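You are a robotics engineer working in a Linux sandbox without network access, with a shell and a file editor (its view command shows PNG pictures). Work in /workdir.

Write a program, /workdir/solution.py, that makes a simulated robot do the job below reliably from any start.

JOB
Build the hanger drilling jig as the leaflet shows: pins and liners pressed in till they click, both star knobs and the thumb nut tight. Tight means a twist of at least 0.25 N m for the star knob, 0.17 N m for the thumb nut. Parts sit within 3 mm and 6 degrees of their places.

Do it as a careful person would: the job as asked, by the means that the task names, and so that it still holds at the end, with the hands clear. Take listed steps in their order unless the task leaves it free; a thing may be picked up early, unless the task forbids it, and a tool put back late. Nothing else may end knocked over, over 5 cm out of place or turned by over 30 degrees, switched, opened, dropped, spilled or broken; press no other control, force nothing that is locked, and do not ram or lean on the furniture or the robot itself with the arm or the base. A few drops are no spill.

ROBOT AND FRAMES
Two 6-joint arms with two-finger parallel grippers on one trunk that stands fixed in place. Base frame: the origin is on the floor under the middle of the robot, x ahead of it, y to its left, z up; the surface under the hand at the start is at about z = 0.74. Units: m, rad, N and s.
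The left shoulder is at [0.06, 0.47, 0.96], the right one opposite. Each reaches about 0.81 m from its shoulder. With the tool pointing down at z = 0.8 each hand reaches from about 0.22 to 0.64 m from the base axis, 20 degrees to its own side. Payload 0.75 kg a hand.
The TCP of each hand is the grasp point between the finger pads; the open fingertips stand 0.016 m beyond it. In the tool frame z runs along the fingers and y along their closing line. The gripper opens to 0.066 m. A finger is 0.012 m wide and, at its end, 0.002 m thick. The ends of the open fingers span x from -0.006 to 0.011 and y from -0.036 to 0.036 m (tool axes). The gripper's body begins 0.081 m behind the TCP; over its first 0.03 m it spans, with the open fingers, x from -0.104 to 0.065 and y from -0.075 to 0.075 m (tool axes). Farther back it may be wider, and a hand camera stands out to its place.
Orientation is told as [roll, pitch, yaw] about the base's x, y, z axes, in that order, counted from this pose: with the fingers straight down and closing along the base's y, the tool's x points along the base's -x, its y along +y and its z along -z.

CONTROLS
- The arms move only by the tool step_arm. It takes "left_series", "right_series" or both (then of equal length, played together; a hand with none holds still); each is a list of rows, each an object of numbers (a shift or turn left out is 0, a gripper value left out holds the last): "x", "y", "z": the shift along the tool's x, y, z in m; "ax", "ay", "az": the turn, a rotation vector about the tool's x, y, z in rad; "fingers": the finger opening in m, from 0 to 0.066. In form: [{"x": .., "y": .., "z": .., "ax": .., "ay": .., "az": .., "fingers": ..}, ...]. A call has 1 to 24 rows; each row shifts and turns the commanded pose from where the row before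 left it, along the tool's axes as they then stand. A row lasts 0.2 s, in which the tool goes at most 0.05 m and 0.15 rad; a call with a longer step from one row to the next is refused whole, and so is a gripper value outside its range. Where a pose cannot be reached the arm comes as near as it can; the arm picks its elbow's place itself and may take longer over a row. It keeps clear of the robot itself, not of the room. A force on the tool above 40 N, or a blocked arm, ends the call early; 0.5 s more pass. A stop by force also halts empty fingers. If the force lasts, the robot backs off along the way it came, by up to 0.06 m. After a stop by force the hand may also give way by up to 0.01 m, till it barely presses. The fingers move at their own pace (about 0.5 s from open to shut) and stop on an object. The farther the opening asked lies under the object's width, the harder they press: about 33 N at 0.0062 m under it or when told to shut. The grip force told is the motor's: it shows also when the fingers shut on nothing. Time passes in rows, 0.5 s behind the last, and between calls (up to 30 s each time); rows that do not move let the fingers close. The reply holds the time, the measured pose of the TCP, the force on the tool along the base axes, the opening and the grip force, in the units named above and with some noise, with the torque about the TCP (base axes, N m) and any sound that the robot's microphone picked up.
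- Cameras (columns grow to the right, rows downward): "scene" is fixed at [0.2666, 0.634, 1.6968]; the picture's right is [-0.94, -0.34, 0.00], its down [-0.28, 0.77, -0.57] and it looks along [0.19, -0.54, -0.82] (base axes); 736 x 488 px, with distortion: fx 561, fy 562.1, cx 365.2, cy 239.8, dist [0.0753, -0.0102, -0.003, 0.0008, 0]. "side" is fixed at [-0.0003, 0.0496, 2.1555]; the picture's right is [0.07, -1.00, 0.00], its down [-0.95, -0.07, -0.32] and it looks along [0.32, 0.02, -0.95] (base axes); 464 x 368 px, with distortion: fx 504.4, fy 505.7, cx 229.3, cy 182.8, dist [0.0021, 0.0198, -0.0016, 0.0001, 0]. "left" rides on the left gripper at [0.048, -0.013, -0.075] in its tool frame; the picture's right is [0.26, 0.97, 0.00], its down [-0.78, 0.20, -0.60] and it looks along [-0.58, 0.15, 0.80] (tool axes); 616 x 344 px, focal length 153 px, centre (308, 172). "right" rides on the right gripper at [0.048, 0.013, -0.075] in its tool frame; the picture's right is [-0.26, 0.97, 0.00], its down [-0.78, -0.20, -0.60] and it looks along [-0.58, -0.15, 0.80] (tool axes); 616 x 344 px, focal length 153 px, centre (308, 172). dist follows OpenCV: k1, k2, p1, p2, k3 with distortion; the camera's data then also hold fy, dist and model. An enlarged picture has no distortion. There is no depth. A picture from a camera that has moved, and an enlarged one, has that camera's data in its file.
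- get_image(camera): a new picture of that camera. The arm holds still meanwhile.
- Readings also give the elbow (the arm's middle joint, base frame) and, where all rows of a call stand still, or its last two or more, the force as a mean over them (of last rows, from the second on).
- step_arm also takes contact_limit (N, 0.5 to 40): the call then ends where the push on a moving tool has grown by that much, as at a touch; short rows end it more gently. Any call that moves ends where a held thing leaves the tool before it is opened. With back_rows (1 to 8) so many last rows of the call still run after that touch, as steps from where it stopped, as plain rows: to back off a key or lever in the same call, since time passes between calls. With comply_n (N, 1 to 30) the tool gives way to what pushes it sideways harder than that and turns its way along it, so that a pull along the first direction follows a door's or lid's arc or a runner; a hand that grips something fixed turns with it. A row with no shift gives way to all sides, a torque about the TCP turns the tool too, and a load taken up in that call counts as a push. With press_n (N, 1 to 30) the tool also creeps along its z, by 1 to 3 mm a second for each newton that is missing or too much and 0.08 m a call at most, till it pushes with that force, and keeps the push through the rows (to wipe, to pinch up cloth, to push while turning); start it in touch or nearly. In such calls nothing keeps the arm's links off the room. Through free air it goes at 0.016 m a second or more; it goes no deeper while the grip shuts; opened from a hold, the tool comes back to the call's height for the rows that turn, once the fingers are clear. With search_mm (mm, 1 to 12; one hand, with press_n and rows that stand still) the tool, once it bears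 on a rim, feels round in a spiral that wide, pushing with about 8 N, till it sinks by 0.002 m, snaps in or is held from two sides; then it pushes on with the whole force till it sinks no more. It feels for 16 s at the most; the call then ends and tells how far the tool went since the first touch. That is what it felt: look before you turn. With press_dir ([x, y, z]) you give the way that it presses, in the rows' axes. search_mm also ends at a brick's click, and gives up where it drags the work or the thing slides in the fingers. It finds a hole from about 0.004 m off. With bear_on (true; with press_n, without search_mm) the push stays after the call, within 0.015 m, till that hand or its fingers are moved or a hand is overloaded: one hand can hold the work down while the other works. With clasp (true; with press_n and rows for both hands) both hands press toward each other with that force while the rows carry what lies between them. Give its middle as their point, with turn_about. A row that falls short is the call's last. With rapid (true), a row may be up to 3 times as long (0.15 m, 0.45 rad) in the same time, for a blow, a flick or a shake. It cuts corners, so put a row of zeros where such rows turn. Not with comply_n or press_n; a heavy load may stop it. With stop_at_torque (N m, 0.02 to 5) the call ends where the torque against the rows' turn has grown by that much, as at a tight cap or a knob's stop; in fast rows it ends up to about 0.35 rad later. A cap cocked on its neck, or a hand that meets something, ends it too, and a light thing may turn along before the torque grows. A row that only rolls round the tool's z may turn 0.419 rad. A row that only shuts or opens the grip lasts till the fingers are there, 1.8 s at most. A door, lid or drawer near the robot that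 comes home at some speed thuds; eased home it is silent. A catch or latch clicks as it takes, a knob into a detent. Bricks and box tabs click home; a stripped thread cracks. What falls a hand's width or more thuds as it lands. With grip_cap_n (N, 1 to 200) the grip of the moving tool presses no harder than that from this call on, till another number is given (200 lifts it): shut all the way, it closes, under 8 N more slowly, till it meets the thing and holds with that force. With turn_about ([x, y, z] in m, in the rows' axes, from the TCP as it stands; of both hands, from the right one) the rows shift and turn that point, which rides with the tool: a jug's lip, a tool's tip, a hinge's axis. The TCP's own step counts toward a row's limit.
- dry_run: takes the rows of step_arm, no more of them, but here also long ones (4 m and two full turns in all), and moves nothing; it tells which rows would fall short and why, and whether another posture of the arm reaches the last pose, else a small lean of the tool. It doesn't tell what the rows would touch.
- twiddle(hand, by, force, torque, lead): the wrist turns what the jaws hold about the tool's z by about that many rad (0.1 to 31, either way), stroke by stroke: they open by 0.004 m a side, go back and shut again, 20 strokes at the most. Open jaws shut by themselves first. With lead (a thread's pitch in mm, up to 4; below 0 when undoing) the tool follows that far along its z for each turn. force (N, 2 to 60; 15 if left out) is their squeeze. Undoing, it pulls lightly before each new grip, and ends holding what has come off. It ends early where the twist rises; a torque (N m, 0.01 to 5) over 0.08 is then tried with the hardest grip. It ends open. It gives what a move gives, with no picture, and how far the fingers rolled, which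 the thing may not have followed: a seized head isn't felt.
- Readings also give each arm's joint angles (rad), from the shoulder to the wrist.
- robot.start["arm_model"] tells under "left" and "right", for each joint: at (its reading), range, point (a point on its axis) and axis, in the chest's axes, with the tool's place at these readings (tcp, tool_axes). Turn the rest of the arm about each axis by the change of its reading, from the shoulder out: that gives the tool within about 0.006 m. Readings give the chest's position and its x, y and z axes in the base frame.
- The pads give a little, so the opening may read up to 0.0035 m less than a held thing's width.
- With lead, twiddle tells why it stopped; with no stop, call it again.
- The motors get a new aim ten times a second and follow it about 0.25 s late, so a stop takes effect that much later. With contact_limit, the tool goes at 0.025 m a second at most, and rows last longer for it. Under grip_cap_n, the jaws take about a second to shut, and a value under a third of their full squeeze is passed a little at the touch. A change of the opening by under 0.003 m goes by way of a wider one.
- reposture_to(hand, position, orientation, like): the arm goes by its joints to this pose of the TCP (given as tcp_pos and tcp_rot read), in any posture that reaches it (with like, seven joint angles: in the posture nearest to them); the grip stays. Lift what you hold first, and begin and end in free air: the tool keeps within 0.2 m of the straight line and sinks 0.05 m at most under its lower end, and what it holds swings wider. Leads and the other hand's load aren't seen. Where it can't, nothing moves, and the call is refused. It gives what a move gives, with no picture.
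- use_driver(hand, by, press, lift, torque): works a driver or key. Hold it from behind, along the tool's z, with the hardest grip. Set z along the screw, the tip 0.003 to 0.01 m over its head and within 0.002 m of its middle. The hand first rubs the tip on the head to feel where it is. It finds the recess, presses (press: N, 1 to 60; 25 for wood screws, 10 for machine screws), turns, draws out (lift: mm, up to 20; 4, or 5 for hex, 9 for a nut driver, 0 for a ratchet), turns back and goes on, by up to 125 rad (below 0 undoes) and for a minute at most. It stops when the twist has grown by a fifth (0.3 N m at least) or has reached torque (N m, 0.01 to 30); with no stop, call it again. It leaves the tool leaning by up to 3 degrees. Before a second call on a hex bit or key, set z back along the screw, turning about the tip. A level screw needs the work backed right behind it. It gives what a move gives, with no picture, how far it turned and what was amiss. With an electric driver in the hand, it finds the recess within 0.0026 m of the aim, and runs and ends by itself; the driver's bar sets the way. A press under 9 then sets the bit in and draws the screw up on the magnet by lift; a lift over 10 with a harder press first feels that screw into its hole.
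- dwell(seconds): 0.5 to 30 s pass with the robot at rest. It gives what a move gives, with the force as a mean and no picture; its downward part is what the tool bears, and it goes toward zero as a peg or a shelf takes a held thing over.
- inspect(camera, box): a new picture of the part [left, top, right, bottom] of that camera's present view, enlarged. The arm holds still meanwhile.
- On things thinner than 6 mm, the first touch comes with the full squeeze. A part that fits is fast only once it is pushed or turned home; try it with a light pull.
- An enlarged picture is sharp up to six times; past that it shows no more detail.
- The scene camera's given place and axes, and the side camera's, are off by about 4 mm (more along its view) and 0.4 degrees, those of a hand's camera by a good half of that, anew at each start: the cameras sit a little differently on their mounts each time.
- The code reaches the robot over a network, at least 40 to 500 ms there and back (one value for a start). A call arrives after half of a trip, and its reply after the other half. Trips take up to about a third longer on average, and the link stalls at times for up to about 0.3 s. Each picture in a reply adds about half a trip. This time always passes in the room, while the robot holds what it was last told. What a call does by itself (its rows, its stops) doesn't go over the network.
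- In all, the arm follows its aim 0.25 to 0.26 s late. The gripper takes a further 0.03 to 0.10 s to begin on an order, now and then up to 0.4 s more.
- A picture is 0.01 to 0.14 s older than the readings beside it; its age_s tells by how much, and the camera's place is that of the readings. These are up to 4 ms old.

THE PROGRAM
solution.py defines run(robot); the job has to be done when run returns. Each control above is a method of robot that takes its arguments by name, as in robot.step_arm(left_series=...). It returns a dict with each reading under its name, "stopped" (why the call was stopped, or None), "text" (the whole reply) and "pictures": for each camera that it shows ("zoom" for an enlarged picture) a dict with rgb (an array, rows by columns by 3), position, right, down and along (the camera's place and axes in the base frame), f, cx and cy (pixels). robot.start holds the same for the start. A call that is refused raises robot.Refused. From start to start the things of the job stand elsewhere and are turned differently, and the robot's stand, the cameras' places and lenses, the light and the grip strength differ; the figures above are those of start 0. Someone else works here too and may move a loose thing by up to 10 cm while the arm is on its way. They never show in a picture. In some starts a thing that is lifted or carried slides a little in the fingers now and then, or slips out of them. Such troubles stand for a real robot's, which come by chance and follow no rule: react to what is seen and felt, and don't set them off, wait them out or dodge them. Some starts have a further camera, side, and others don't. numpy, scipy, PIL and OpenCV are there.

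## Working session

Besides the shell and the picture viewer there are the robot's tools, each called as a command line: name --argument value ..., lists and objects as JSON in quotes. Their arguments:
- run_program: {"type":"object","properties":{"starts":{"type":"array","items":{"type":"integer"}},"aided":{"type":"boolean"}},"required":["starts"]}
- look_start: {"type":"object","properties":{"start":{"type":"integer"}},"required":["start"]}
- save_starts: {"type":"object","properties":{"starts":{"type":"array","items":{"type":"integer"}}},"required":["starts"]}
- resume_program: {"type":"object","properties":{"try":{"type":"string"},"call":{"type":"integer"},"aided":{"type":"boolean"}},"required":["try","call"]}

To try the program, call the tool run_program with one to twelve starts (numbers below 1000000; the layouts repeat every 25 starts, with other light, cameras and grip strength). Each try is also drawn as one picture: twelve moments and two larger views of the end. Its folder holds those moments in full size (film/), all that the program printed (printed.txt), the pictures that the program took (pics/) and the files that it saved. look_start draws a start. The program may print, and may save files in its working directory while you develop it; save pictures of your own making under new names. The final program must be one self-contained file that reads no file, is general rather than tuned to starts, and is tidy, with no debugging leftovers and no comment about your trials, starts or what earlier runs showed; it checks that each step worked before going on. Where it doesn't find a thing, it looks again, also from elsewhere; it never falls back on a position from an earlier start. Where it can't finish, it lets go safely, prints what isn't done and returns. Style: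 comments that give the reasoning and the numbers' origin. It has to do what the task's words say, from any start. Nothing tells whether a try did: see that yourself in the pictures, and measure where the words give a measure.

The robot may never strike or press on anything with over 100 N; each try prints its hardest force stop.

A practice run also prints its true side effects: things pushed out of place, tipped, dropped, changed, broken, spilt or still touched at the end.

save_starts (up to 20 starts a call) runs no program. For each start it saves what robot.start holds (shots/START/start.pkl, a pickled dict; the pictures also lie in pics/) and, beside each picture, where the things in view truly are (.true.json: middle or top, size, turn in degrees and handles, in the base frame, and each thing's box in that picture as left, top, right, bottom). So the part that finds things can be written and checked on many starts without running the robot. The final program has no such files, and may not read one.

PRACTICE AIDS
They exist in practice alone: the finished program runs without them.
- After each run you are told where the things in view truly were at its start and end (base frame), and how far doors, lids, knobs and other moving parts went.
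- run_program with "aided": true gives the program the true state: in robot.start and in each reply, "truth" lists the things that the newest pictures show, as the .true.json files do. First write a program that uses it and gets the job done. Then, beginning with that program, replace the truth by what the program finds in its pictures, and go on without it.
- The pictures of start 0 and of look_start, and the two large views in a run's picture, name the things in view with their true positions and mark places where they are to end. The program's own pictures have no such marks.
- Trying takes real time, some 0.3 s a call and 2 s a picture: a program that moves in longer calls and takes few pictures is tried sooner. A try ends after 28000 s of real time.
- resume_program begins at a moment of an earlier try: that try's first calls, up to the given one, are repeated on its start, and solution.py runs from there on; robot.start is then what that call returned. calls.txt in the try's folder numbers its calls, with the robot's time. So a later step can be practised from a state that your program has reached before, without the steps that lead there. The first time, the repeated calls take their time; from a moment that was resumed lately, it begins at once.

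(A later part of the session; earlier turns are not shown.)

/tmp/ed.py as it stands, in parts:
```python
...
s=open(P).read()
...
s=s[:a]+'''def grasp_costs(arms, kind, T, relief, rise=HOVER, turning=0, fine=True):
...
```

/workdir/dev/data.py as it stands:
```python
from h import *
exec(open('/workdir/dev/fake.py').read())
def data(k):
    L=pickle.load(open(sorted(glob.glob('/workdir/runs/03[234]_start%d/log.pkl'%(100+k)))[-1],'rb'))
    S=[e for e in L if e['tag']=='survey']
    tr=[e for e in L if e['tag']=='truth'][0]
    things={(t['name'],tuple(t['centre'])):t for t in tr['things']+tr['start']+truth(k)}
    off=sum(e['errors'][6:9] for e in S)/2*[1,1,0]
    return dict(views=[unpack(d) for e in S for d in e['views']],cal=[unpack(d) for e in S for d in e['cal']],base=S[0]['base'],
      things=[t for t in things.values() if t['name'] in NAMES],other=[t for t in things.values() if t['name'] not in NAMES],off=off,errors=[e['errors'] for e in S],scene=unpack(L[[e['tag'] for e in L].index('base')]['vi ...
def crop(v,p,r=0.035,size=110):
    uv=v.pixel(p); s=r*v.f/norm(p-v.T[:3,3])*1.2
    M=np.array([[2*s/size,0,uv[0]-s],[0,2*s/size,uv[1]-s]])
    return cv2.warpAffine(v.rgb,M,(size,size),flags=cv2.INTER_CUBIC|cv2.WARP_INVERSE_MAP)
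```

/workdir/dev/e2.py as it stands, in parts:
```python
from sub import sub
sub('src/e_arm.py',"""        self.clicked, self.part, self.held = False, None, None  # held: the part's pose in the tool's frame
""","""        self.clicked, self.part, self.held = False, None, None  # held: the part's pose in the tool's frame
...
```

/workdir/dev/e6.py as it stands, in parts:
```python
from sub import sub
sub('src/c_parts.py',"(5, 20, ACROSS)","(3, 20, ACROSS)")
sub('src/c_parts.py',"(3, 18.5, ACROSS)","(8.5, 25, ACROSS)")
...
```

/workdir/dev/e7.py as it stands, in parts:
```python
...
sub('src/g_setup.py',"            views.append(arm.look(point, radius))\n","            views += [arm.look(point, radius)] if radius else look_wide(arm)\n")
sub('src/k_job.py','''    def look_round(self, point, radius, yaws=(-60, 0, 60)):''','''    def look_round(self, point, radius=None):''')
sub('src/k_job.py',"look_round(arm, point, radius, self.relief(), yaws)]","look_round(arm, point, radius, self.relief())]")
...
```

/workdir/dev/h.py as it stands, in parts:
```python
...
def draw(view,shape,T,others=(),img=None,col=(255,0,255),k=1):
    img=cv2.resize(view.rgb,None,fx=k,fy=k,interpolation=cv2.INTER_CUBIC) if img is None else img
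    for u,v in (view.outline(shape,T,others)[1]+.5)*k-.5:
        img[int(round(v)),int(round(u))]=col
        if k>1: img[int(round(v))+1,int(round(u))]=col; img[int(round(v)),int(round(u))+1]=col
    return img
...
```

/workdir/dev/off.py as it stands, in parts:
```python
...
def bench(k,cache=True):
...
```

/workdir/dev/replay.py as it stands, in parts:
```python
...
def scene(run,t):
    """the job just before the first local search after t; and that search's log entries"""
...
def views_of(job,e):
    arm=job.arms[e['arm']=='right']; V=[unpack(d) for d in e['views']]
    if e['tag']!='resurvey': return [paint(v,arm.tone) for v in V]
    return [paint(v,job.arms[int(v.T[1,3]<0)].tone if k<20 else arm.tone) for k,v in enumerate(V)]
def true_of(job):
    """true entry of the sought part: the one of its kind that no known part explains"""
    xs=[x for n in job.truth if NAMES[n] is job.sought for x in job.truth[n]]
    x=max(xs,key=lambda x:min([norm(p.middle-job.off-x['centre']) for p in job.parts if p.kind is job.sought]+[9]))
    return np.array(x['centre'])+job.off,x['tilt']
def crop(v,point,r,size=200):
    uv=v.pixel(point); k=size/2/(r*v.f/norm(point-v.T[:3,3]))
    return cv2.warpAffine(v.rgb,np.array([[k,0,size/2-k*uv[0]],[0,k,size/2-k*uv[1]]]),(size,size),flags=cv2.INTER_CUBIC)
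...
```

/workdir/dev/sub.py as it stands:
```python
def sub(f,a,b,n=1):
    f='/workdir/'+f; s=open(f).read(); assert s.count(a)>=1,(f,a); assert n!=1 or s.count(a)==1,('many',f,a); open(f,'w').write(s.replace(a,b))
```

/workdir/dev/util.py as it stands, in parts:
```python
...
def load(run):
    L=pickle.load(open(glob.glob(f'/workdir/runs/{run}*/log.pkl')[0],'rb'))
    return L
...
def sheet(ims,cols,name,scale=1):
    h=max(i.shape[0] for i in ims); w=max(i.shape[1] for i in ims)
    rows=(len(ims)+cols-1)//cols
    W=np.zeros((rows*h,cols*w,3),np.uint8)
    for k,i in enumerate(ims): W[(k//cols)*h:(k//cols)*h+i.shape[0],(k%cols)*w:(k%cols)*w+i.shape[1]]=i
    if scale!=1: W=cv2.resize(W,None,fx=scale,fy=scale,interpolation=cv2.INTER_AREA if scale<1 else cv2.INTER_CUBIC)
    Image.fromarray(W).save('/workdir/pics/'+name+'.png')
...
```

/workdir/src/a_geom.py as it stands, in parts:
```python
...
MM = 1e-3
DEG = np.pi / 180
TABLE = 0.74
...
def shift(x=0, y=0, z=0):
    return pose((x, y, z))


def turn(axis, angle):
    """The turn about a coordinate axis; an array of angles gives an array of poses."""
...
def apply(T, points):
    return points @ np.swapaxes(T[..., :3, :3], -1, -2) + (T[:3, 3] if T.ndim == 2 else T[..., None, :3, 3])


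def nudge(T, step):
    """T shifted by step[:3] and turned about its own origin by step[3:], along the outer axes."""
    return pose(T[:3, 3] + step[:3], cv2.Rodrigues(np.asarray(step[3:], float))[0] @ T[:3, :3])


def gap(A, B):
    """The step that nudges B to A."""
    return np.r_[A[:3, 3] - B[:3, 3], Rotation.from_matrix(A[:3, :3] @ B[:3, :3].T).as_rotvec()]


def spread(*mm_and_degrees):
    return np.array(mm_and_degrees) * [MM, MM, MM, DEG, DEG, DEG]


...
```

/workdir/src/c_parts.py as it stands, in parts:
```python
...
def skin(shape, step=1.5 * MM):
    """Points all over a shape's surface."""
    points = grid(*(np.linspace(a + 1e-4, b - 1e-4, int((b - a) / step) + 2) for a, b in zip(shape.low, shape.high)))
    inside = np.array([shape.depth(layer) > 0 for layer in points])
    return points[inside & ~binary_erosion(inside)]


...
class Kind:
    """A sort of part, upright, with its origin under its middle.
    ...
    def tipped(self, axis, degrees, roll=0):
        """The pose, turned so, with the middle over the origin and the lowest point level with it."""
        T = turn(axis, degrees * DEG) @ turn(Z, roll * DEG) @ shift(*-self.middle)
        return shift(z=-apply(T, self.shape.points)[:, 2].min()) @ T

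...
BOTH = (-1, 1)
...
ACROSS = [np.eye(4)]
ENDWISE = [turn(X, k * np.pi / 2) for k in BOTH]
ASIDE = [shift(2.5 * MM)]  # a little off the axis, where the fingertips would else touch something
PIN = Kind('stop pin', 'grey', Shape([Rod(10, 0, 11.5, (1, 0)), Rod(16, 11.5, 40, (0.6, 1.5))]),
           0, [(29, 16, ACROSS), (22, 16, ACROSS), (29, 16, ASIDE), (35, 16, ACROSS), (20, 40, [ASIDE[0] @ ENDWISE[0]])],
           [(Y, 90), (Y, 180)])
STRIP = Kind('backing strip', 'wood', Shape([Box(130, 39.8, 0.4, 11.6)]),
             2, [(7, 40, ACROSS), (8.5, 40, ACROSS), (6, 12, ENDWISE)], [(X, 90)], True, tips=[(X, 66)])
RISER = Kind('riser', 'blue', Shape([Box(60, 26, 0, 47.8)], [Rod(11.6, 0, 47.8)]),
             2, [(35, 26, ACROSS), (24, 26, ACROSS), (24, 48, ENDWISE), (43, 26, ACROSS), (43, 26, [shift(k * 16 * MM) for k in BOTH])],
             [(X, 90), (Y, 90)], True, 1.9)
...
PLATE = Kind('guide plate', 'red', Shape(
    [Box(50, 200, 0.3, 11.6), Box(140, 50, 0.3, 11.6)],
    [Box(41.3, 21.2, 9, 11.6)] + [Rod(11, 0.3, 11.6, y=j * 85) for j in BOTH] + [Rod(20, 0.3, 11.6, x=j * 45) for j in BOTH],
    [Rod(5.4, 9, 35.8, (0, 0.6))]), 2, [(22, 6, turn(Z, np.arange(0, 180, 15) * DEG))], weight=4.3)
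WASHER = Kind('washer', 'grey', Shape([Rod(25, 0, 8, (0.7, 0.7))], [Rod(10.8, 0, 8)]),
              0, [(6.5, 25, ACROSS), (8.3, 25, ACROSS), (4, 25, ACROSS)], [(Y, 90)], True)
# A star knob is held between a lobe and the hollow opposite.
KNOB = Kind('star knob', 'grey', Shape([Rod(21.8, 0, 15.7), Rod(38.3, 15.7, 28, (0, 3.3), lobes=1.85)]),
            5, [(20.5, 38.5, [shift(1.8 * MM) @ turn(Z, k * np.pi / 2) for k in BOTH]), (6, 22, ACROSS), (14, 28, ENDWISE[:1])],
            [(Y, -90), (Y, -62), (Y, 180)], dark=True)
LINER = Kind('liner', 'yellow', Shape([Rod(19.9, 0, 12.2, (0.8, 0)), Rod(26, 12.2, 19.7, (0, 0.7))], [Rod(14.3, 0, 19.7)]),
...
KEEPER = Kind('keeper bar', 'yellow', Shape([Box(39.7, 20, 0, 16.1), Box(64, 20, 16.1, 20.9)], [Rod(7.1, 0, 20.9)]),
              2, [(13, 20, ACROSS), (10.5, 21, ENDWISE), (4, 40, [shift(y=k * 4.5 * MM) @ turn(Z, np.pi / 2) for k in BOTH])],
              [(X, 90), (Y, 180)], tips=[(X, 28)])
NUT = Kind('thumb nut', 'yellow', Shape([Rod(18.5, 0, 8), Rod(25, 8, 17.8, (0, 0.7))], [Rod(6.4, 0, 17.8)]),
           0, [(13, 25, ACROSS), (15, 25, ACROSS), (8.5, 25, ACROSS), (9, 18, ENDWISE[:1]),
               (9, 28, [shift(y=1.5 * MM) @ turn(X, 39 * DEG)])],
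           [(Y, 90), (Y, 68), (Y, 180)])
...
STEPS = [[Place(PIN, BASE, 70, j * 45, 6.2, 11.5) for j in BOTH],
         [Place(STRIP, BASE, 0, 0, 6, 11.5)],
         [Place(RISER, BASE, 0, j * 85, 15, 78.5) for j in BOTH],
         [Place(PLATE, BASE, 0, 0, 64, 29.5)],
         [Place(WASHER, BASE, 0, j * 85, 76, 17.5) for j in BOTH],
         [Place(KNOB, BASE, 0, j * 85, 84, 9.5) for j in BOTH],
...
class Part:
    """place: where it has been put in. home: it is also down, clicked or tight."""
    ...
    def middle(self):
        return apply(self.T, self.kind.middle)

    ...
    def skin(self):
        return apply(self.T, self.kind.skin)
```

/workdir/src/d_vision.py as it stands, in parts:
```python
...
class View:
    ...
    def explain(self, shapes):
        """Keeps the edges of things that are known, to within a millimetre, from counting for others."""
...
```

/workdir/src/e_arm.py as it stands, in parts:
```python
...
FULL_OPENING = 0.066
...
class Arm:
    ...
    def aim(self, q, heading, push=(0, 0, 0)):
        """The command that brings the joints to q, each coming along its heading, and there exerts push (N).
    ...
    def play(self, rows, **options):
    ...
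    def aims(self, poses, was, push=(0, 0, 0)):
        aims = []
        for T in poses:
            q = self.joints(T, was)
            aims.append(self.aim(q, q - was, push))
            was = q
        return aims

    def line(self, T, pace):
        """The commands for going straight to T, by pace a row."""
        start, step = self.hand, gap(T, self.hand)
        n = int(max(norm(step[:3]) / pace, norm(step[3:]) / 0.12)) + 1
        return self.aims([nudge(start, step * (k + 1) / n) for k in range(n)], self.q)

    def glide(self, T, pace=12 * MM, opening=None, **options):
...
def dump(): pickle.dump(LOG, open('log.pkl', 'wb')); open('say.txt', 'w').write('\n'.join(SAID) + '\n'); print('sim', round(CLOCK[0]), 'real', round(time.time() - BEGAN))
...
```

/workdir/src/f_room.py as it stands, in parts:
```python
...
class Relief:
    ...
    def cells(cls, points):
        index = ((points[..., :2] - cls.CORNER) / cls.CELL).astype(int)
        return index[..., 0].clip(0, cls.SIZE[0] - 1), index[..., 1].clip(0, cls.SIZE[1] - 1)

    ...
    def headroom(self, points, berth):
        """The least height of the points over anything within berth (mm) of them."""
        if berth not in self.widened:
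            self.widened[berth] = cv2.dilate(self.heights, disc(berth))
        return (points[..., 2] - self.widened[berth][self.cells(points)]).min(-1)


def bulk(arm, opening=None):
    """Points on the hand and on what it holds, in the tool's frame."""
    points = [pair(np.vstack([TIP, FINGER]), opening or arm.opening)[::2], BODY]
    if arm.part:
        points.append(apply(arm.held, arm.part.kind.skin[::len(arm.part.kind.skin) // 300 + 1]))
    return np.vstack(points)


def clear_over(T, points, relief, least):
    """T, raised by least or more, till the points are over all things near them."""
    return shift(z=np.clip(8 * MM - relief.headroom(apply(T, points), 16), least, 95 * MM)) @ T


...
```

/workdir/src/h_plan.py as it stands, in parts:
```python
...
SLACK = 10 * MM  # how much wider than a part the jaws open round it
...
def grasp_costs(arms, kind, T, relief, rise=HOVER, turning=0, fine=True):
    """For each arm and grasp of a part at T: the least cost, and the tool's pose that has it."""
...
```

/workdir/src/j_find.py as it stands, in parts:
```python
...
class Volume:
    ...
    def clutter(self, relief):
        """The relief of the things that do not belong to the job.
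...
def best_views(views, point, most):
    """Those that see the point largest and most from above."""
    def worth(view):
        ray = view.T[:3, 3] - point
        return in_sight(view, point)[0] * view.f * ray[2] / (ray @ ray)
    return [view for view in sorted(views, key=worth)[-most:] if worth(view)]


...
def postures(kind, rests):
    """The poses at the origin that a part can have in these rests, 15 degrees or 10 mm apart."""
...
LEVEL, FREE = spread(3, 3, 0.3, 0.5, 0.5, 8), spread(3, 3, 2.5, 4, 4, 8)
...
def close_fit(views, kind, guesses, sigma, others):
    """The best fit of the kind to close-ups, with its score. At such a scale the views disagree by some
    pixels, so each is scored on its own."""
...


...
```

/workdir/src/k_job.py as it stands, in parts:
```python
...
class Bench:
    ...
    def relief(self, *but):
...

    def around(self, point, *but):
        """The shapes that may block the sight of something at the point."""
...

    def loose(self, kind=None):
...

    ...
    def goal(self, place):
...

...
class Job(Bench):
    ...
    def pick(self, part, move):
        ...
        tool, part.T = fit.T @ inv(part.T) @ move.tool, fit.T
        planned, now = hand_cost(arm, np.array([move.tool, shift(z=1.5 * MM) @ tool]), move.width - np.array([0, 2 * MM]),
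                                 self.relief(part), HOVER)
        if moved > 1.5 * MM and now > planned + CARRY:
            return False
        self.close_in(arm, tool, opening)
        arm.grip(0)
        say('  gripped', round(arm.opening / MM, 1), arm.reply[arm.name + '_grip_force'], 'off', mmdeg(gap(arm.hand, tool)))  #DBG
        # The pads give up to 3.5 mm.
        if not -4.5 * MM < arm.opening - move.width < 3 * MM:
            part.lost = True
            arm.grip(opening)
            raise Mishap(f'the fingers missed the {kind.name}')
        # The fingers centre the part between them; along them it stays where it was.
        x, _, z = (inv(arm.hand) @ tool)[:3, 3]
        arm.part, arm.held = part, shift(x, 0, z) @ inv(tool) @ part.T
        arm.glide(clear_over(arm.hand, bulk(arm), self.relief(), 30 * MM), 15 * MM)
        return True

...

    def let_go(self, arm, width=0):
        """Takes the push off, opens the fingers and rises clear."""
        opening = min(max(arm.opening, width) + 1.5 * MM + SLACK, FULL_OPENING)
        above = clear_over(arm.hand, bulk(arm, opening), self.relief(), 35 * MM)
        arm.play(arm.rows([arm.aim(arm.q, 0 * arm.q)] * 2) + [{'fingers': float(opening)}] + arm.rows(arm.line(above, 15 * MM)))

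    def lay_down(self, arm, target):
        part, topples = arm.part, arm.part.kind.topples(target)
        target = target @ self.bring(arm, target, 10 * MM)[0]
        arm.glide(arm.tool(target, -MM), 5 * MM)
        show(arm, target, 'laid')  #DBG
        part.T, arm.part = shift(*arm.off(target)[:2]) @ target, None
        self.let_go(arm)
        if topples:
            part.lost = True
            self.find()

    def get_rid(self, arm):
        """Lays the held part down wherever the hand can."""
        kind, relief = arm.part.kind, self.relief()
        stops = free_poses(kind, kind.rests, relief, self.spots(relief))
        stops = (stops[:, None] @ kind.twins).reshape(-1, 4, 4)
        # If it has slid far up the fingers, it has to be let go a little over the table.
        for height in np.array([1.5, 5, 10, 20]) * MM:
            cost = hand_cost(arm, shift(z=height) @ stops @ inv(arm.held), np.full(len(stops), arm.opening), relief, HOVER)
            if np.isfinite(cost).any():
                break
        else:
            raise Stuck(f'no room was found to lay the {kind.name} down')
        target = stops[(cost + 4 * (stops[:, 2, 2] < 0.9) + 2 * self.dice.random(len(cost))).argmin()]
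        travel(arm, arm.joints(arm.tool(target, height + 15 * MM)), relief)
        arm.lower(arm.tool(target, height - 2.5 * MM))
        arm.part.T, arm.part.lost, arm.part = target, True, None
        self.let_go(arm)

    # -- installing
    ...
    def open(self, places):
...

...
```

```bash
cd /workdir/dev; cat > t_r7.py <<'EOF'
from replay import *
ims=[]
for run,t in [('038_start263',1152),('038_start269',2506),('038_start268',606)]:
    job,later=scene(run,t); p,tilt=true_of(job)
    e=[e for e in later if e['tag']=='identify' and norm(Part(KNOB,e['T']).middle-p)<.01][0]
    V=views_of(job,e); others=job.around(p)
    for v in V: v.explain(others)
    R=[(close_fit(V,KNOB,[shift(*p[:2],TABLE)@T for T in postures(KNOB,[KNOB.tipped(Y,tilt,roll)])],FREE,others),roll) for roll in range(0,72,12)]
    print(tilt,['%d:%.2f'%(r,s) for (s,q),r in R]); q=max(R,key=lambda r:r[0][0])[0][1]; print(q.T[2],q.middle*1e3,p*1e3)
    for v in V:
        v.rgb=np.uint8(255*(v.rgb/255)**.6); v.rgb=draw(v,KNOB.looks,q.T); ims.append(crop(v,p,.035,280))
sheet(ims,5,'a')
EOF
OMP_NUM_THREADS=1 python3 t_r7.py
```

```text
90 ['0:0.70', '12:0.69', '24:0.52', '36:0.45', '48:0.53', '60:0.70']
[-0.34  0.94 -0.01  0.76] [ 569.67 -180.01  760.9 ] [ 570.21 -179.71  760.  ]
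90 ['0:0.45', '12:0.50', '24:0.69', '36:0.69', '48:0.69', '60:0.50']
[-0.81  0.59 -0.    0.76] [343.52 -49.92 757.81] [342.57 -49.53 759.  ]
60 ['0:0.41', '12:0.61', '24:0.77', '36:0.77', '48:0.77', '60:0.41']
[-0.7   0.5   0.51  0.75] [388.98 -29.46 755.6 ] [390.59 -28.95 756.  ]
```

View /workdir/pics/a.png

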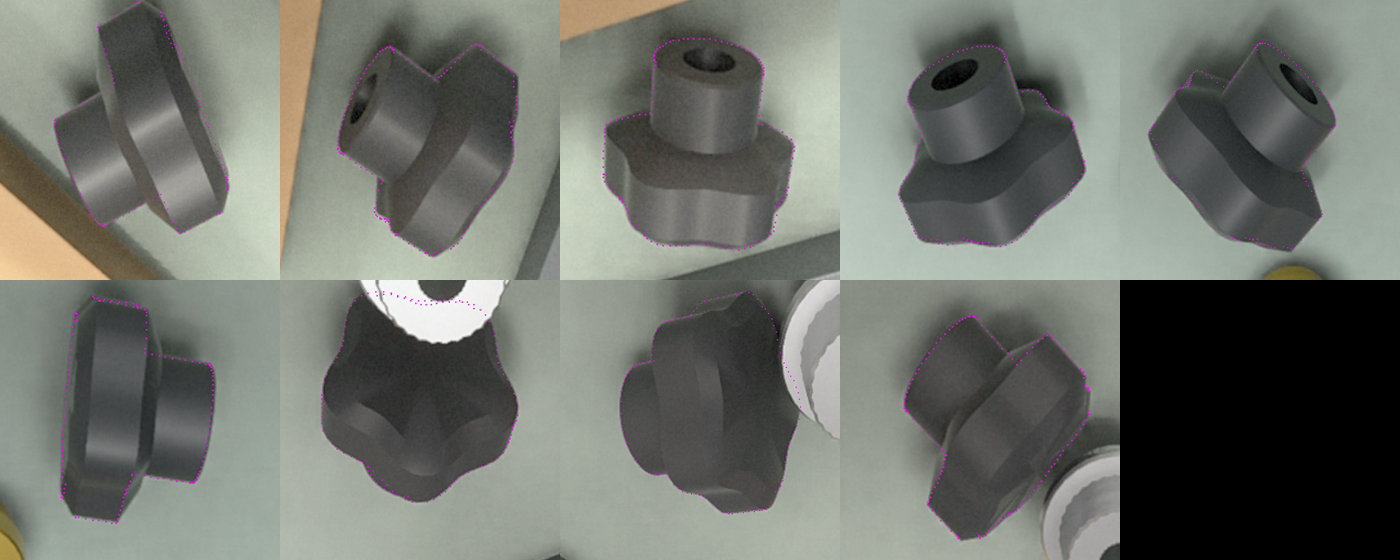

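```bash
cd /workdir; python3 - <<'EOF'
import sys; sys.path.insert(0,'/workdir/dev')
from sub import sub
sub('src/c_parts.py',"[(Y, -90), (Y, -62), (Y, 180)], dark","[(Y, -90), (Y, 90), (Y, -62), (Y, 180)], dark")
EOF
cd dev; mkdir -p foundbak; cp found*.pkl foundbak/; (OMP_NUM_THREADS=1 python3 off.py 0 1 2 3 4 5 6 7 8 9 > o1.txt 2>&1 &  OMP_NUM_THREADS=1 python3 off.py 10 11 12 13 14 15 16 17 18 19 > o2.txt 2>&1; wait); cat o1.txt o2.txt | cut -c1-260
```

```text
0 16 2 55 ['liner', 'b nut', 'liner', 'p pin', 'shing']
1 16 2 38 ['b nut', 'liner', 'p pin', 'liner', 'p pin']
2 16 2 24 ['liner', 'liner', 'b nut']
3 16 2 50 ['liner', 'b nut', 'liner', 'p pin', 'FALSE p pin[692. 313. 748.]', 'shing', 'p pin']
4 16 2 31 ['liner', 'b nut', 'liner', 'p pin']
5 16 2 113 ['b nut', 'liner', 'liner', 'p pin']
6 16 2 50 ['liner', 'b nut', 'liner', 'shing', 'p pin', 'p pin']
7 16 2 33 ['b nut', 'liner', 'liner']
8 16 2 38 ['liner', 'liner', 'b nut', 'p pin', 'p pin']
9 16 2 37 ['liner', 'liner', 'b nut', 'p pin', 'FALSE p pin[ 360. -531.  748.]', 'p pin']
10 16 2 27 ['liner', 'liner', 'b nut', 'p pin', 'shing']
11 16 2 123 ['plate', 'liner', 'asher', 'FALSE b nut[ 650. -236.  748.]', ' knob', 'r bar', 'shing', 'b nut', 'p pin', 'p pin']
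12 15 2 107 ['liner', 'b nut', 'liner', 'FALSE p pin[ 574. -161.  760.]', 'FALSE p pin[ 674. -181.  748.]', 'FALSE p pin[721. 209. 748.]', 'FALSE p pin[ 743. -482.  748.]', 'FALSE p pin[ 668. -173.  753.]', 'FALSE p pin[ 725. -482.  748.]', 'FALSE p pin[ 588. 
13 16 2 42 ['b nut', 'liner', 'liner', 'shing', 'p pin', 'p pin']
14 16 2 25 ['liner', 'liner', 'b nut']
15 16 2 32 ['liner', 'b nut', 'p pin', 'p pin', 'liner']
16 16 2 52 ['liner', 'b nut', 'liner', 'p pin', 'shing']
17 16 2 28 ['liner', 'b nut', 'liner', 'p pin']
18 16 2 31 ['liner', 'liner', 'b nut', 'p pin']
19 16 2 27 ['liner', 'b nut', 'liner', 'p pin']
```

```bash
cd /workdir/dev; grep "^12 " o2.txt | cut -c1-600; python3 - <<'EOF'
from off import *
d=data(12); print(d['off'],[(t['centre'],t['tilt']) for t in d['things'] if t['name']=='stop pin'])
print([ (np.rint(Part(PIN,T).middle*1e3),T[2,2]) for n,T in pickle.load(open('foundbak/found12.pkl','rb')) if n=='stop pin'])
EOF
grep identify ../runs/035_start212/say.txt | head
```

```text
12 15 2 107 ['liner', 'b nut', 'liner', 'FALSE p pin[ 574. -161.  760.]', 'FALSE p pin[ 674. -181.  748.]', 'FALSE p pin[721. 209. 748.]', 'FALSE p pin[ 743. -482.  748.]', 'FALSE p pin[ 668. -173.  753.]', 'FALSE p pin[ 725. -482.  748.]', 'FALSE p pin[ 588. -164.  750.]', 'FALSE p pin[ 672. -480.  748.]', 'FALSE p pin[724. 214. 760.]', 'FALSE p pin[ 677. -192.  747.]', 'FALSE p pin[435. -32. 773.]', 'FALSE p pin[706. 173. 760.]']
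[ 0. -0. -0.] [([0.576, -0.154, 0.759], 32), ([0.489, -0.35, 0.76], 0)]
[(array([ 488., -356.,  760.]), np.float64(0.9999856933259544))]grep: ../runs/035_start212/say.txt: No such file or directory
```

```bash
cd /workdir/dev; cat > t_r8.py <<'EOF'
from replay import *
NOPLAN=[('038_start263',333),('038_start264',397),('038_start269',2316),('038_start269',1889),('037_start262',1187)]
if __name__=='__main__':
    rows=[]
    for run,t in NOPLAN:
        job,later=scene(run,t); p,tilt=true_of(job)
        V=views_of(job,later[0]); B=best_views(V,p,4)
        print(run,t,job.sought.name,np.rint(p*1e3),tilt,'base',job.fixtures[0].T[:2,3])
        rows+=[crop(v,p,0.1,290) for v in B]+[np.zeros((290,290,3),np.uint8)]*(4-len(B))
    sheet(rows,4,'a')
EOF
OMP_NUM_THREADS=1 python3 t_r8.py; awk '$1>=1949 && $1<=2316' ../runs/038_start269/say.txt | grep -E "MOVE|pick|gripped|MISHAP" | cut -c1-140
```

```text
038_start263 333 backing strip [654.  11. 746.] 0 base [ 0.53 -0.03]
038_start264 397 backing strip [515. 182. 764.] 0 base [0.53 0.12]
038_start269 2316 bushing [500. -31. 774.] 105 base [0.53 0.02]
038_start269 1889 bushing [464.  81. 774.] 105 base [0.53 0.02]
037_start262 1187 thumb nut [ 627. -283.  749.] 180 base [ 0.52 -0.03]
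1949.9 MOVE bushing left cost 26.8 [381. -60. 746.]
1972.8 pick bushing left lean -10 q [ 0.8  0.7  1.2 -0.3  1.  -1.4] seen [ 0.2  0.1  0.4 -0.   0.   0.2] 0.67
1980.0   gripped 13.0 25.1 off [ 0.2 -1.  -0.8  0.1  0.1 -0.1]
1991.7 MOVE bushing right cost 5.2 
2000.9 pick bushing right lean -40 q [0.6 0.7 1.5 0.9 1.1 1.1] seen [-9.4 -7.7 -0.1  0.   0.  -0.7] 0.17
2000.9 MISHAP the bushing is not where it was
2038.7 MOVE bushing right cost 12.6 
2049.9 pick bushing right lean 46 q [ 0.5  0.7  1.6  1.   1.1 -2.1] seen [ 0.5 -0.1 -1.  -0.2 -0.1 -0.3] 0.70
2056.7   gripped 31.0 24.6 off [-0.5  0.1 -1.1 -0.   0.1 -0. ]
2058.2 MISHAP the fingers missed the bushing
2098.9 MOVE bushing right cost 13.0 
2111.0 pick bushing right lean 41 q [ 0.6  0.7  1.5  0.8  1.2 -2.1] seen [ 0.3 -0.2 -1.1 -0.1 -0.1 -0.1] 0.69
2117.8   gripped 30.9 25.3 off [-0.5 -0.2 -0.9 -0.  -0.1  0. ]
2119.3 MISHAP the fingers missed the bushing
2159.0 MOVE bushing right cost 12.7 
2171.4 pick bushing right lean 41 q [ 0.6  0.7  1.5  0.8  1.2 -2.1] seen [ 0.1 -0.1 -1.  -0.1 -0.1 -0.3] 0.68
2178.0   gripped 31.0 25.0 off [-0.8 -0.2 -1.4 -0.1  0.3 -0.1]
2179.5 MISHAP the fingers missed the bushing
2220.5 MOVE bushing right cost 11.8 
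2231.5 pick bushing right lean 46 q [ 0.5  0.7  1.5  0.9  1.2 -2.2] seen [ 0.4 -0.2 -1.  -0.2 -0.1 -0.2] 0.68
2238.3   gripped 31.0 24.8 off [ 0.1 -0.2 -0.5  0.  -0.1 -0.2]
2239.8 MISHAP the fingers missed the bushing
2281.2 MOVE bushing right cost 15.8 
2299.7 pick bushing right lean -36 q [0.6 0.7 1.5 0.8 1.1 1.1] seen [ 0.4  0.1 -0.4 -0.  -0.  -0.3] 0.60
2306.1   gripped 31.2 25.2 off [-0.8 -0.9 -1.2 -0.1  0.  -0. ]
```

View /workdir/pics/a.png

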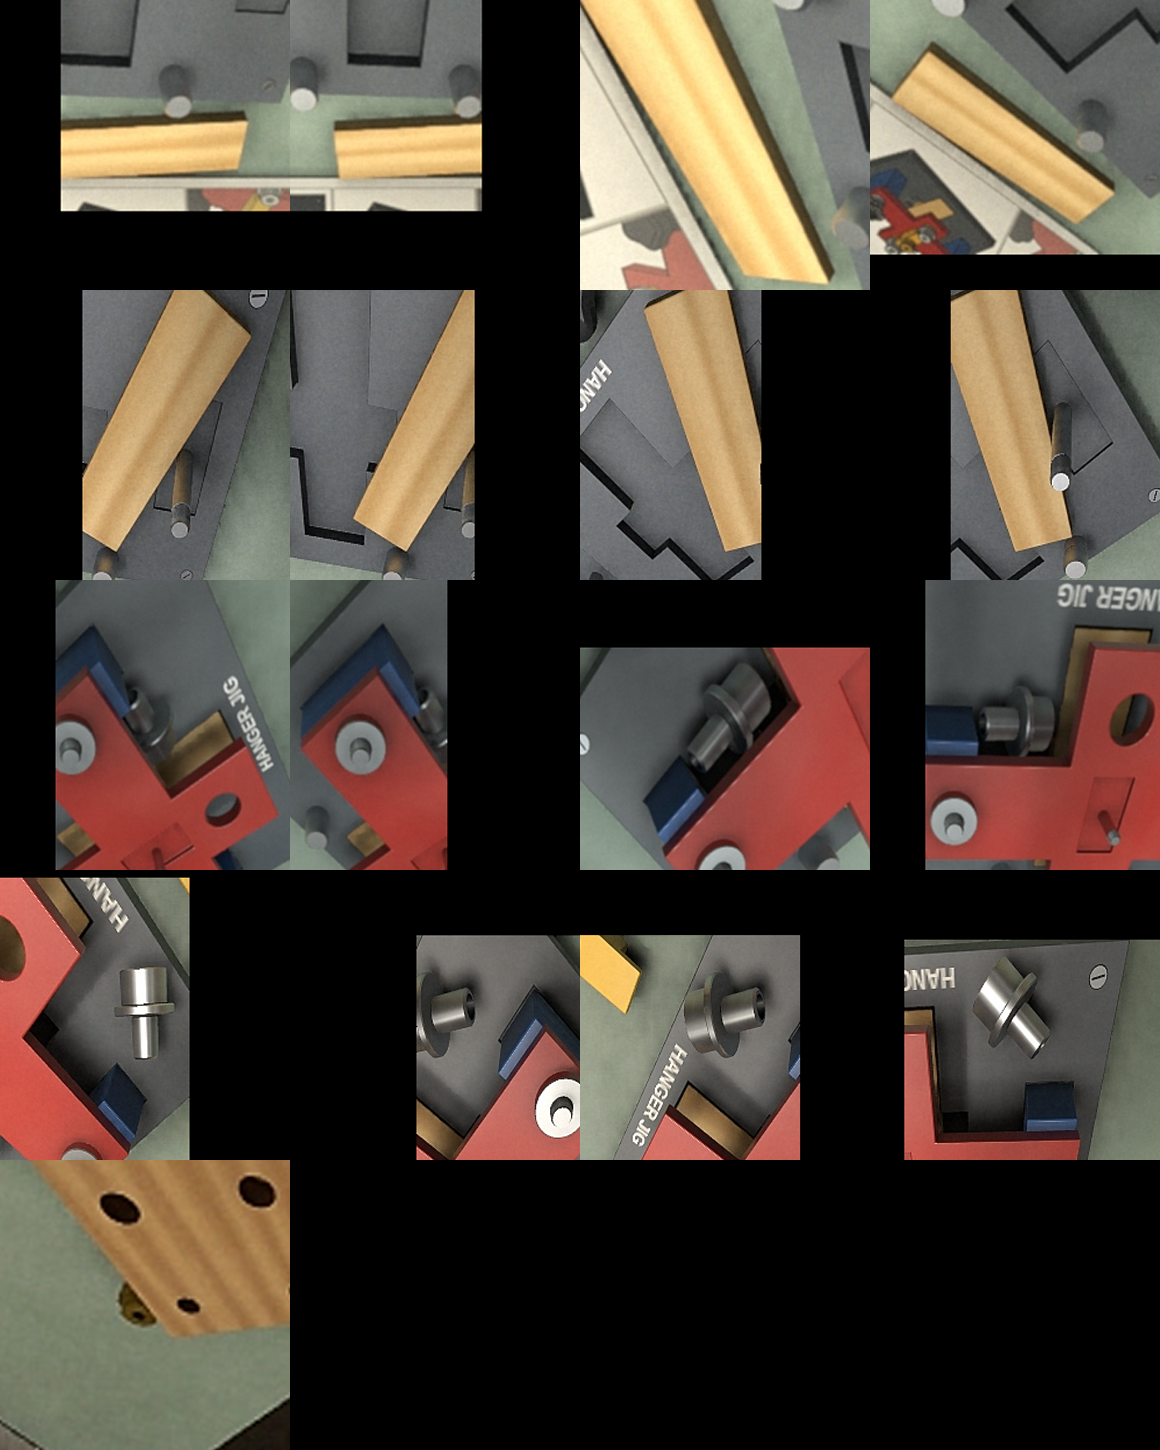

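```bash
cd /workdir/dev; cat > t_cov.py <<'EOF'
from off import *
import collections
def landings(job,n,rng):
    """(step index, kind, T) of parts dropped on their way in"""
    out=[]; parts=list(job.parts)
    for si,step in enumerate(STEPS):
        for place in step:
            kind=place.kind; part=min((p for p in parts if p.kind is kind and not p.place),key=lambda p:abs(p.middle[1]-job.goal(place)[1,3]))
            rel=job.relief(part); goal=job.goal(place)[:3,3]; got=0
            for _ in range(200*n):
                if got>=n: break
                p=part.middle+rng.uniform(0,1)*(goal-part.middle)+rng.normal(0,.02,3)
                rest=kind.rests[0] if rng.random()<(0.85 if kind in(STRIP,PLATE) else .35) else kind.rests[rng.integers(len(kind.rests))]
                R=turn(Z,rng.uniform(0,2*np.pi))@rest; pts=apply(R,kind.skin[::len(kind.skin)//400+1])
                lift=lambda p:-rel.headroom(pts+[p[0],p[1],0],0)
                z=lift(p); a=rng.uniform(0,2*np.pi); d=np.array([np.cos(a),np.sin(a),0])*.002
                for _ in range(int(rng.exponential(.03)/.002)):
                    z2=lift(p+d)
                    if z2>z+.0015: break
                    p,z=p+d,z2
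                if rel.heights[rel.cells(p)]<z-.002 or job.clutter.heights[rel.cells(p)]>TABLE or p[0]<.27: continue
                got+=1; yield job,part,shift(p[0],p[1],z)@R,rel
            part.T,part.place,part.home=job.goal(place),place,True
if __name__=='__main__':
    stat=collections.defaultdict(list)
    for k in map(int,sys.argv[2:]):
        job,d=bench(k); rng=np.random.default_rng(k)
        for job,part,T,rel in landings(job,int(sys.argv[1]),rng):
            kind=part.kind
            c=grasp_costs(job.arms,kind,T,rel)[0].min()
            if not c<25:
                c=grasp_costs(job.arms,kind,T,job.relief(*job.loose()))[0].min()
            stat[kind.name].append((c,k,np.rint((apply(T,kind.middle)-job.fixtures[0].T[:3,3])*1e3).astype(int),round(np.degrees(np.arccos(T[2,2].clip(-1,1))))))
    pickle.dump(dict(stat),open('/tmp/cov%s.pkl'%sys.argv[2],'wb'))
EOF
cat > t_cov2.py <<'EOF'
import pickle,numpy as np,sys
A,B=(pickle.load(open('/tmp/cov%d.pkl'%k,'rb')) for k in (0,9))
allc=[]
for n in A:
    S=A[n]+B[n]; c=np.array([s[0] for s in S]); allc+=list(c)
    print('%-13s none %4.1f%% graze %4.1f%%'%(n,100*np.isinf(c).mean(),100*((c>25)&np.isfinite(c)).mean()),*['%d,%d,%d/%d'%(*s[2],s[3]) for s in S if np.isinf(s[0])][:int(sys.argv[1])])
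c=np.array(allc); print(len(c),np.isinf(c).mean(),(c>25).mean())
EOF
cat > cov.sh <<'EOF'
OMP_NUM_THREADS=1 python3 t_cov.py 12 0 1 2 4 5 & OMP_NUM_THREADS=1 python3 t_cov.py 12 9 10 14 15 18; wait; python3 t_cov2.py ${1:-7}
EOF
time bash cov.sh
```

```text
stop pin      none  4.2% graze  3.8% 67,-79,25/90 135,-66,8/90 78,-18,25/90 150,-25,20/180 -100,-84,8/90 126,3,8/90 122,-35,20/180
backing strip none  5.0% graze  0.8% -27,-61,24/0 -28,45,22/0 -19,-58,22/0 13,-45,22/0 -114,92,5/0 -10,54,22/0
riser         none  1.7% graze  0.0% -63,142,13/90 29,57,30/90 -116,51,13/90 16,-18,30/90
guide plate   none  0.0% graze  0.0%
washer        none 12.5% graze  4.6% -44,-40,29/90 -38,-58,29/90 -43,-76,29/90 -67,-37,29/90 27,-143,4/0 95,-113,12/90 68,-146,4/0
star knob     none  5.0% graze  0.4% 113,-31,14/0 -108,-176,15/62 118,-160,18/90 111,-213,14/0 79,-127,15/0 112,-286,18/90 -45,45,31/0
liner         none 11.2% graze  1.7% 42,-43,27/0 74,-159,10/180 49,-44,27/0 21,-134,13/90 33,-160,10/0 69,-83,27/0 69,-96,28/0
bushing       none  7.9% graze  1.7% 51,-60,35/0 73,-157,13/65 38,-150,13/65 58,-136,13/65 40,-50,35/0 72,-157,16/106 139,-62,16/106
keeper bar    none  7.5% graze  5.0% -9,-12,85/0 4,-42,85/0 -56,-73,27/0 -17,-142,11/0 7,-140,10/0 -53,-58,27/180 -84,-129,10/0
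thumb nut     none  2.5% graze  0.8% -40,-44,26/180 -51,-39,26/0 -47,-38,26/0
1920 0.0625 0.08177083333333333
real	3m43.133s
user	7m10.593s
sys	0m0.708s
```

```bash
cd /workdir; python3 - <<'EOF'
import sys; sys.path.insert(0,'/workdir/dev')
from sub import sub
f='src/c_parts.py'
sub(f,'''PIN = Kind(''','''

def off_centre(mm):
    return [shift(k * mm * MM) for k in BOTH]


PIN = Kind(''')
sub(f,"(35, 16, ACROSS), (20, 40, [ASIDE[0] @ ENDWISE[0]])],\n           [(Y, 90), (Y, 180)])","(35, 16, ACROSS), (20, 40, [ASIDE[0] @ ENDWISE[0]]),\n               (4, 10, ACROSS)], [(Y, 90), (Y, 180)])")
sub(f,"(6, 12, ENDWISE)], [(X, 90)], True","(6, 12, ENDWISE), (8, 40, off_centre(25)), (8, 40, off_centre(50))],\n             [(X, 90)], True")
sub(f,"[shift(k * 16 * MM) for k in BOTH]","off_centre(16)")
sub(f,"(4, 25, ACROSS)], [(Y, 90)], True)","(4, 25, ACROSS), (4, 8, [shift(8 * MM) @ ENDWISE[0]])], [(Y, 90)], True)")
sub(f,"turn(Z, np.pi / 2) for k in BOTH])],\n              [(X, 90), (Y, 180)]","turn(Z, np.pi / 2) for k in BOTH]),\n                  (17, 20, off_centre(12)), (18, 20, off_centre(25)), (4, 20, off_centre(12))], [(X, 90), (Y, 180)]")
sub(f,"(9, 28, [shift(y=1.5 * MM) @ turn(X, 39 * DEG)])],","(9, 28, [shift(y=1.5 * MM) @ turn(X, 39 * DEG)]), (1.5, 18.5, ACROSS)],")
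sub('src/k_job.py','''        if not -4.5 * MM < arm.opening - move.width < 3 * MM:
''','''        if not any(-4.5 < arm.opening / MM - width < 3 for _, width, _ in kind.grips):
''')
sub('src/k_job.py','''        # The pads give up to 3.5 mm.
''','''        # The pads give up to 3.5 mm. It is no harm if they have met a collar first.
''')
sub('src/k_job.py','''    def let_go(self, arm, width=0):
        """Takes the push off, opens the fingers and rises clear."""
        opening = min(max(arm.opening, width) + 1.5 * MM + SLACK, FULL_OPENING)
        above = clear_over(arm.hand, bulk(arm, opening), self.relief(), 35 * MM)
        arm.play(arm.rows([arm.aim(arm.q, 0 * arm.q)] * 2) + [{'fingers': float(opening)}] + arm.rows(arm.line(above, 15 * MM)))
''','''    def let_go(self, arm, width=0, back=0):
        """Takes the push off, opens the fingers, draws them back from under any collar and rises clear."""
        opening, start = min(max(arm.opening, width) + 1.5 * MM + SLACK, FULL_OPENING), arm.hand @ shift(z=-back)
        way = arm.between(arm.hand, start, 6 * MM) if back else []
        way += arm.between(start, clear_over(start, bulk(arm, opening), self.relief(), 35 * MM - back), 15 * MM)
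        arm.play(arm.rows([arm.aim(arm.q, 0 * arm.q)] * 2) + [{'fingers': float(opening)}] + arm.rows(arm.aims(way, arm.q)))
''')
sub('src/k_job.py','''        self.let_go(arm)
        if topples:''','''        self.let_go(arm, back=22 * MM)
        if topples:''')
sub('src/k_job.py','''target, True, None
        self.let_go(arm)
''','''target, True, None
        self.let_go(arm, back=22 * MM)
''')
sub('src/k_job.py','arm.between(arm.hand','between(arm.hand')
sub('src/k_job.py','arm.between(start','between(start')
sub('src/e_arm.py','''        start, step = self.hand, gap(T, self.hand)
        n = int(max(norm(step[:3]) / pace, norm(step[3:]) / 0.12)) + 1
        return self.aims([nudge(start, step * (k + 1) / n) for k in range(n)], self.q)
''','''        return self.aims(between(self.hand, T, pace), self.q)
''')
sub('src/a_geom.py','''def spread(''','''def between(A, B, pace):
    """Poses on the straight way from A to B, pace or 0.12 rad apart at the most."""
    step = gap(B, A)
    n = int(max(norm(step[:3]) / pace, norm(step[3:]) / 0.12)) + 1
    return [nudge(A, step * (k + 1) / n) for k in range(n)]


def spread(''')
EOF
cd dev; time bash cov.sh 12
```

```text
stop pin      none  3.8% graze  2.5% 67,-79,25/90 135,-66,8/90 78,-18,25/90 150,-25,20/180 126,3,8/90 122,-35,20/180 93,-92,20/180 109,-88,8/90 128,31,8/90
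backing strip none  0.0% graze  0.0%
riser         none  1.7% graze  0.0% -63,142,13/90 29,57,30/90 -116,51,13/90 16,-18,30/90
guide plate   none  0.0% graze  0.0%
washer        none  8.8% graze  2.9% -44,-40,29/90 -38,-58,29/90 27,-143,4/0 95,-113,12/90 68,-146,4/0 57,-112,21/0 -43,-44,21/0 -27,-126,12/90 64,-83,21/0 122,-78,4/0 44,-92,21/0 44,-76,21/0
star knob     none  5.0% graze  0.4% 113,-31,14/0 -108,-176,15/62 118,-160,18/90 111,-213,14/0 79,-127,15/0 112,-286,18/90 -45,45,31/0 16,-160,21/90 -50,-46,38/90 60,-79,31/0 15,-50,93/90 60,-78,31/0
liner         none 11.2% graze  1.7% 42,-43,27/0 74,-159,10/180 49,-44,27/0 21,-134,13/90 33,-160,10/0 69,-83,27/0 69,-96,28/0 103,-104,10/180 121,-130,10/0 134,-87,10/0 45,-92,30/90 51,-76,27/180
bushing       none  7.9% graze  1.7% 51,-60,35/0 73,-157,13/65 38,-150,13/65 58,-136,13/65 40,-50,35/0 72,-157,16/106 139,-62,16/106 41,-74,33/106 103,-84,16/106 43,-57,33/106 41,-56,35/0 135,-101,18/0
keeper bar    none  3.3% graze  0.0% 4,-42,85/0 -56,-73,27/0 -17,-142,11/0 7,-140,10/0
thumb nut     none  2.5% graze  0.8% -40,-44,26/180 -51,-39,26/0 -47,-38,26/0
1920 0.0515625 0.06354166666666666
real	4m16.176s
user	8m2.488s
sys	0m0.830s
```

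```bash
cd /workdir; cat dev/t_peck.py; for r in 038_start263 038_start265 038_start266 038_start268 038_start269; do echo == $r; awk '/pick guide plate/{f=1} /pick washer/{f=0} f' runs/$r/say.txt | grep -E "peck|MISHAP|truth|holder|  held|down" | sed -E 's/ F \[.*//; s/ or \[.*//; s/ +/ /g' | cut -c1-110 | head -${N:-13}; done
```

```text
import glob,re,collections
depth={'stop pin':11.5,'backing strip':11.5,'riser':78.5,'guide plate':29.5,'washer':17.5,'liner':12.2,'bushing':19.3,'keeper bar':26.8}
R=collections.defaultdict(list);D=collections.defaultdict(list)
for f in sorted(glob.glob('/workdir/runs/03[5-9]*/say.txt')+glob.glob('/workdir/runs/0[4-9]*/say.txt')):
    for l in open(f):
        if m:=re.search(r'MOVE (.*) (left|right) cost',l): k=m[1]; R[k].append('|')
        if ' peck ' in l: v=[float(x) for x in re.findall(r'\[([^\]]*)\]',l)[2].split()]; R[k].append('%.1f'%(v[2]-depth[k]))
        if ' down ' in l and 'MISHAP' not in l: D[k].append(re.findall(r'\[([^\]]*)\]',l)[0].split()[2])
for k in depth: print(k,re.sub(r'(\| )+','| ',' '.join(R[k]))); print('   down',*D[k])
== 038_start263
 487.1 MISHAP dropped
 574.2 held [ 0.7 0. 0.5 0. -0.6 -0.2] 0.82 348
 574.2 holder [ 0.4 -0. 0. 0. 0. -0.1] 0.81 29
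 580.0 peck [0. 0.] from [ 0.4 1.1 32.4] [ 1.4 3.4 28.7 0.9 -0.4 -0.2]
 580.0 truth [0.521, -0.026, 0.851] -90.0 0
 584.8 peck [-0.2 -0.2] from [ 0.1 0.5 30.9] [ 1.2 3.7 28.6 1. -0.3 -0.2]
 584.8 truth [0.521, -0.026, 0.851] -90.0 0
 589.9 peck [-0.2 -0.8] from [ 0.8 1.5 34.5] [ 1.9 3.1 28.3 1.1 -0.7 -0.3]
 589.9 truth [0.522, -0.027, 0.851] -91.0 0
 594.1 peck [-0.2 -0.8] from [-0.3 0.1 33.6] [-0.1 -0.5 22.2 0.2 0.2 -0.3]
 600.2 down [ 0.5 -0.5 0.2 0.1 0.3 -0.1]
 603.2 holder [ 0.3 0. -0.7 0. 0. -0. ] 0.70 318
 603.2 truth [0.521, -0.029, 0.822] -90.0 0
== 038_start265
 697.6 MISHAP dropped
 794.0 held [ 1.9 -0.1 -0.4 0.1 -0.4 -0.1] 0.84 444
 794.0 holder [ 0.2 0.4 -0. -0. -0. -0. ] 0.86 61
 802.7 peck [0. 0.] from [ 0. -0.5 29.7] [ 0.4 -4.7 28.8 -1.5 0.2 0.4]
 802.7 truth [0.521, -0.036, 0.851] -90.0 1
 810.3 peck [0. 0.5] from [-0.4 -1.3 33.2] [ 0.8 -5.3 28.7 -2.1 0.2 0.7]
 810.3 truth [0.521, -0.036, 0.851] -89.0 1
 818.2 peck [0. 0.8] from [ 0.7 0.1 31.9] [-0.4 -3.2 28.8 -1.4 0.4 0.4]
 818.2 truth [0.52, -0.034, 0.851] -89.0 1
 825.9 peck [-0.8 0.8] from [-1.1 -0.8 34. ] [-0.5 -5.6 28.6 -2. 0.4 0.4]
 828.8 held [ 0.5 -0. -0.3 -0.5 1.8 -0.6] 0.84 450
 828.8 holder [-0.3 0.2 -0.1 -0. -0. -0. ] 0.84 43
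 837.2 peck [-0.5 1. ] from [-0. -1.4 34.9] [-0.9 -3.4 28.8 -1.5 0.2 0.4]
== 038_start266
 697.4 held [ 0.3 -0.3 0.1 -0.1 0. -0.2] 0.84 455
 697.4 holder [ 0. -0.4 -0.5 0.1 -0. -0.1] 0.92 99
 703.8 peck [0. 0.] from [-0.4 1.4 30. ] [ 0.6 -0.5 22.6 -0.2 0.1 0.1]
 710.4 down [ 0.5 -0.3 0.1 -0. -0.1 0.1]
 713.7 holder [ 0.2 -0.1 0.7 -0. 0.1 -0.1] 0.86 349
 713.7 truth [0.52, 0.069, 0.822] -90.0 0
== 038_start268
 504.1 held [ 0.3 -0.2 0.1 0.1 -0.1 -0.2] 0.85 464
 504.1 holder [ 0.3 0.1 0.2 -0. 0. 0. ] 0.91 255
 511.3 peck [0. 0.] from [ 0.5 -0.6 35.2] [ 3.7 -0.5 29.1 -0.1 -1. -0.3]
 511.3 truth [0.524, 0.069, 0.851] -90.0 0
 517.2 peck [-0.5 0.2] from [ 1. 0.3 32.7] [-0.2 1. 19.2 0.1 -0.3 -0. ]
 524.1 down [-0.8 0. 0.5 0.3 -0.3 -0.3]
 527.6 holder [ 0.1 0.1 0.4 -0. 0.1 -0.1] 0.83 387
 527.6 truth [0.52, 0.07, 0.822] -90.0 0
== 038_start269
 787.2 MISHAP dropped
 873.5 held [-0.1 -0.8 0.4 1.7 3.1 1.3] 0.40 471
 873.5 holder [ 0.2 0.3 -0.1 -0. 0. 0.1] 0.65 105
 880.9 peck [0. 0.] from [ 0.6 -1.2 33.2] [ 4.2 -2.9 31.1 -0.9 -1.2 -0.1]
 880.9 truth [0.523, 0.019, 0.851] 85.0 1
 886.3 peck [-0.2 0.2] from [ 0.3 0.6 32. ] [ 3.7 -2.1 30.9 -0.8 -1.1 0. ]
 886.3 truth [0.522, 0.02, 0.851] 85.0 1
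 890.5 peck [-0.8 0. ] from [-0.2 -0.3 31. ] [ 2.9 -3. 31.3 -0.9 -1.2 -0.1]
 890.5 truth [0.521, 0.019, 0.851] 85.0 1
 896.9 peck [-1. 0.5] from [-0.7 0.6 32.9] [ 3.4 -2.5 31.1 -0.8 -1.2 -0.3]
 899.5 held [ 0.3 0.2 -0.5 -0.1 1. 0. ] 0.32 471
 899.5 holder [-0. 0.2 0.2 0. -0. -0. ] 0.59 115
 905.6 peck [-1.2 -0.8] from [-0.9 -1. 33.6] [ 2.3 -3.7 31.2 -0.7 -1.1 -0.2]
```

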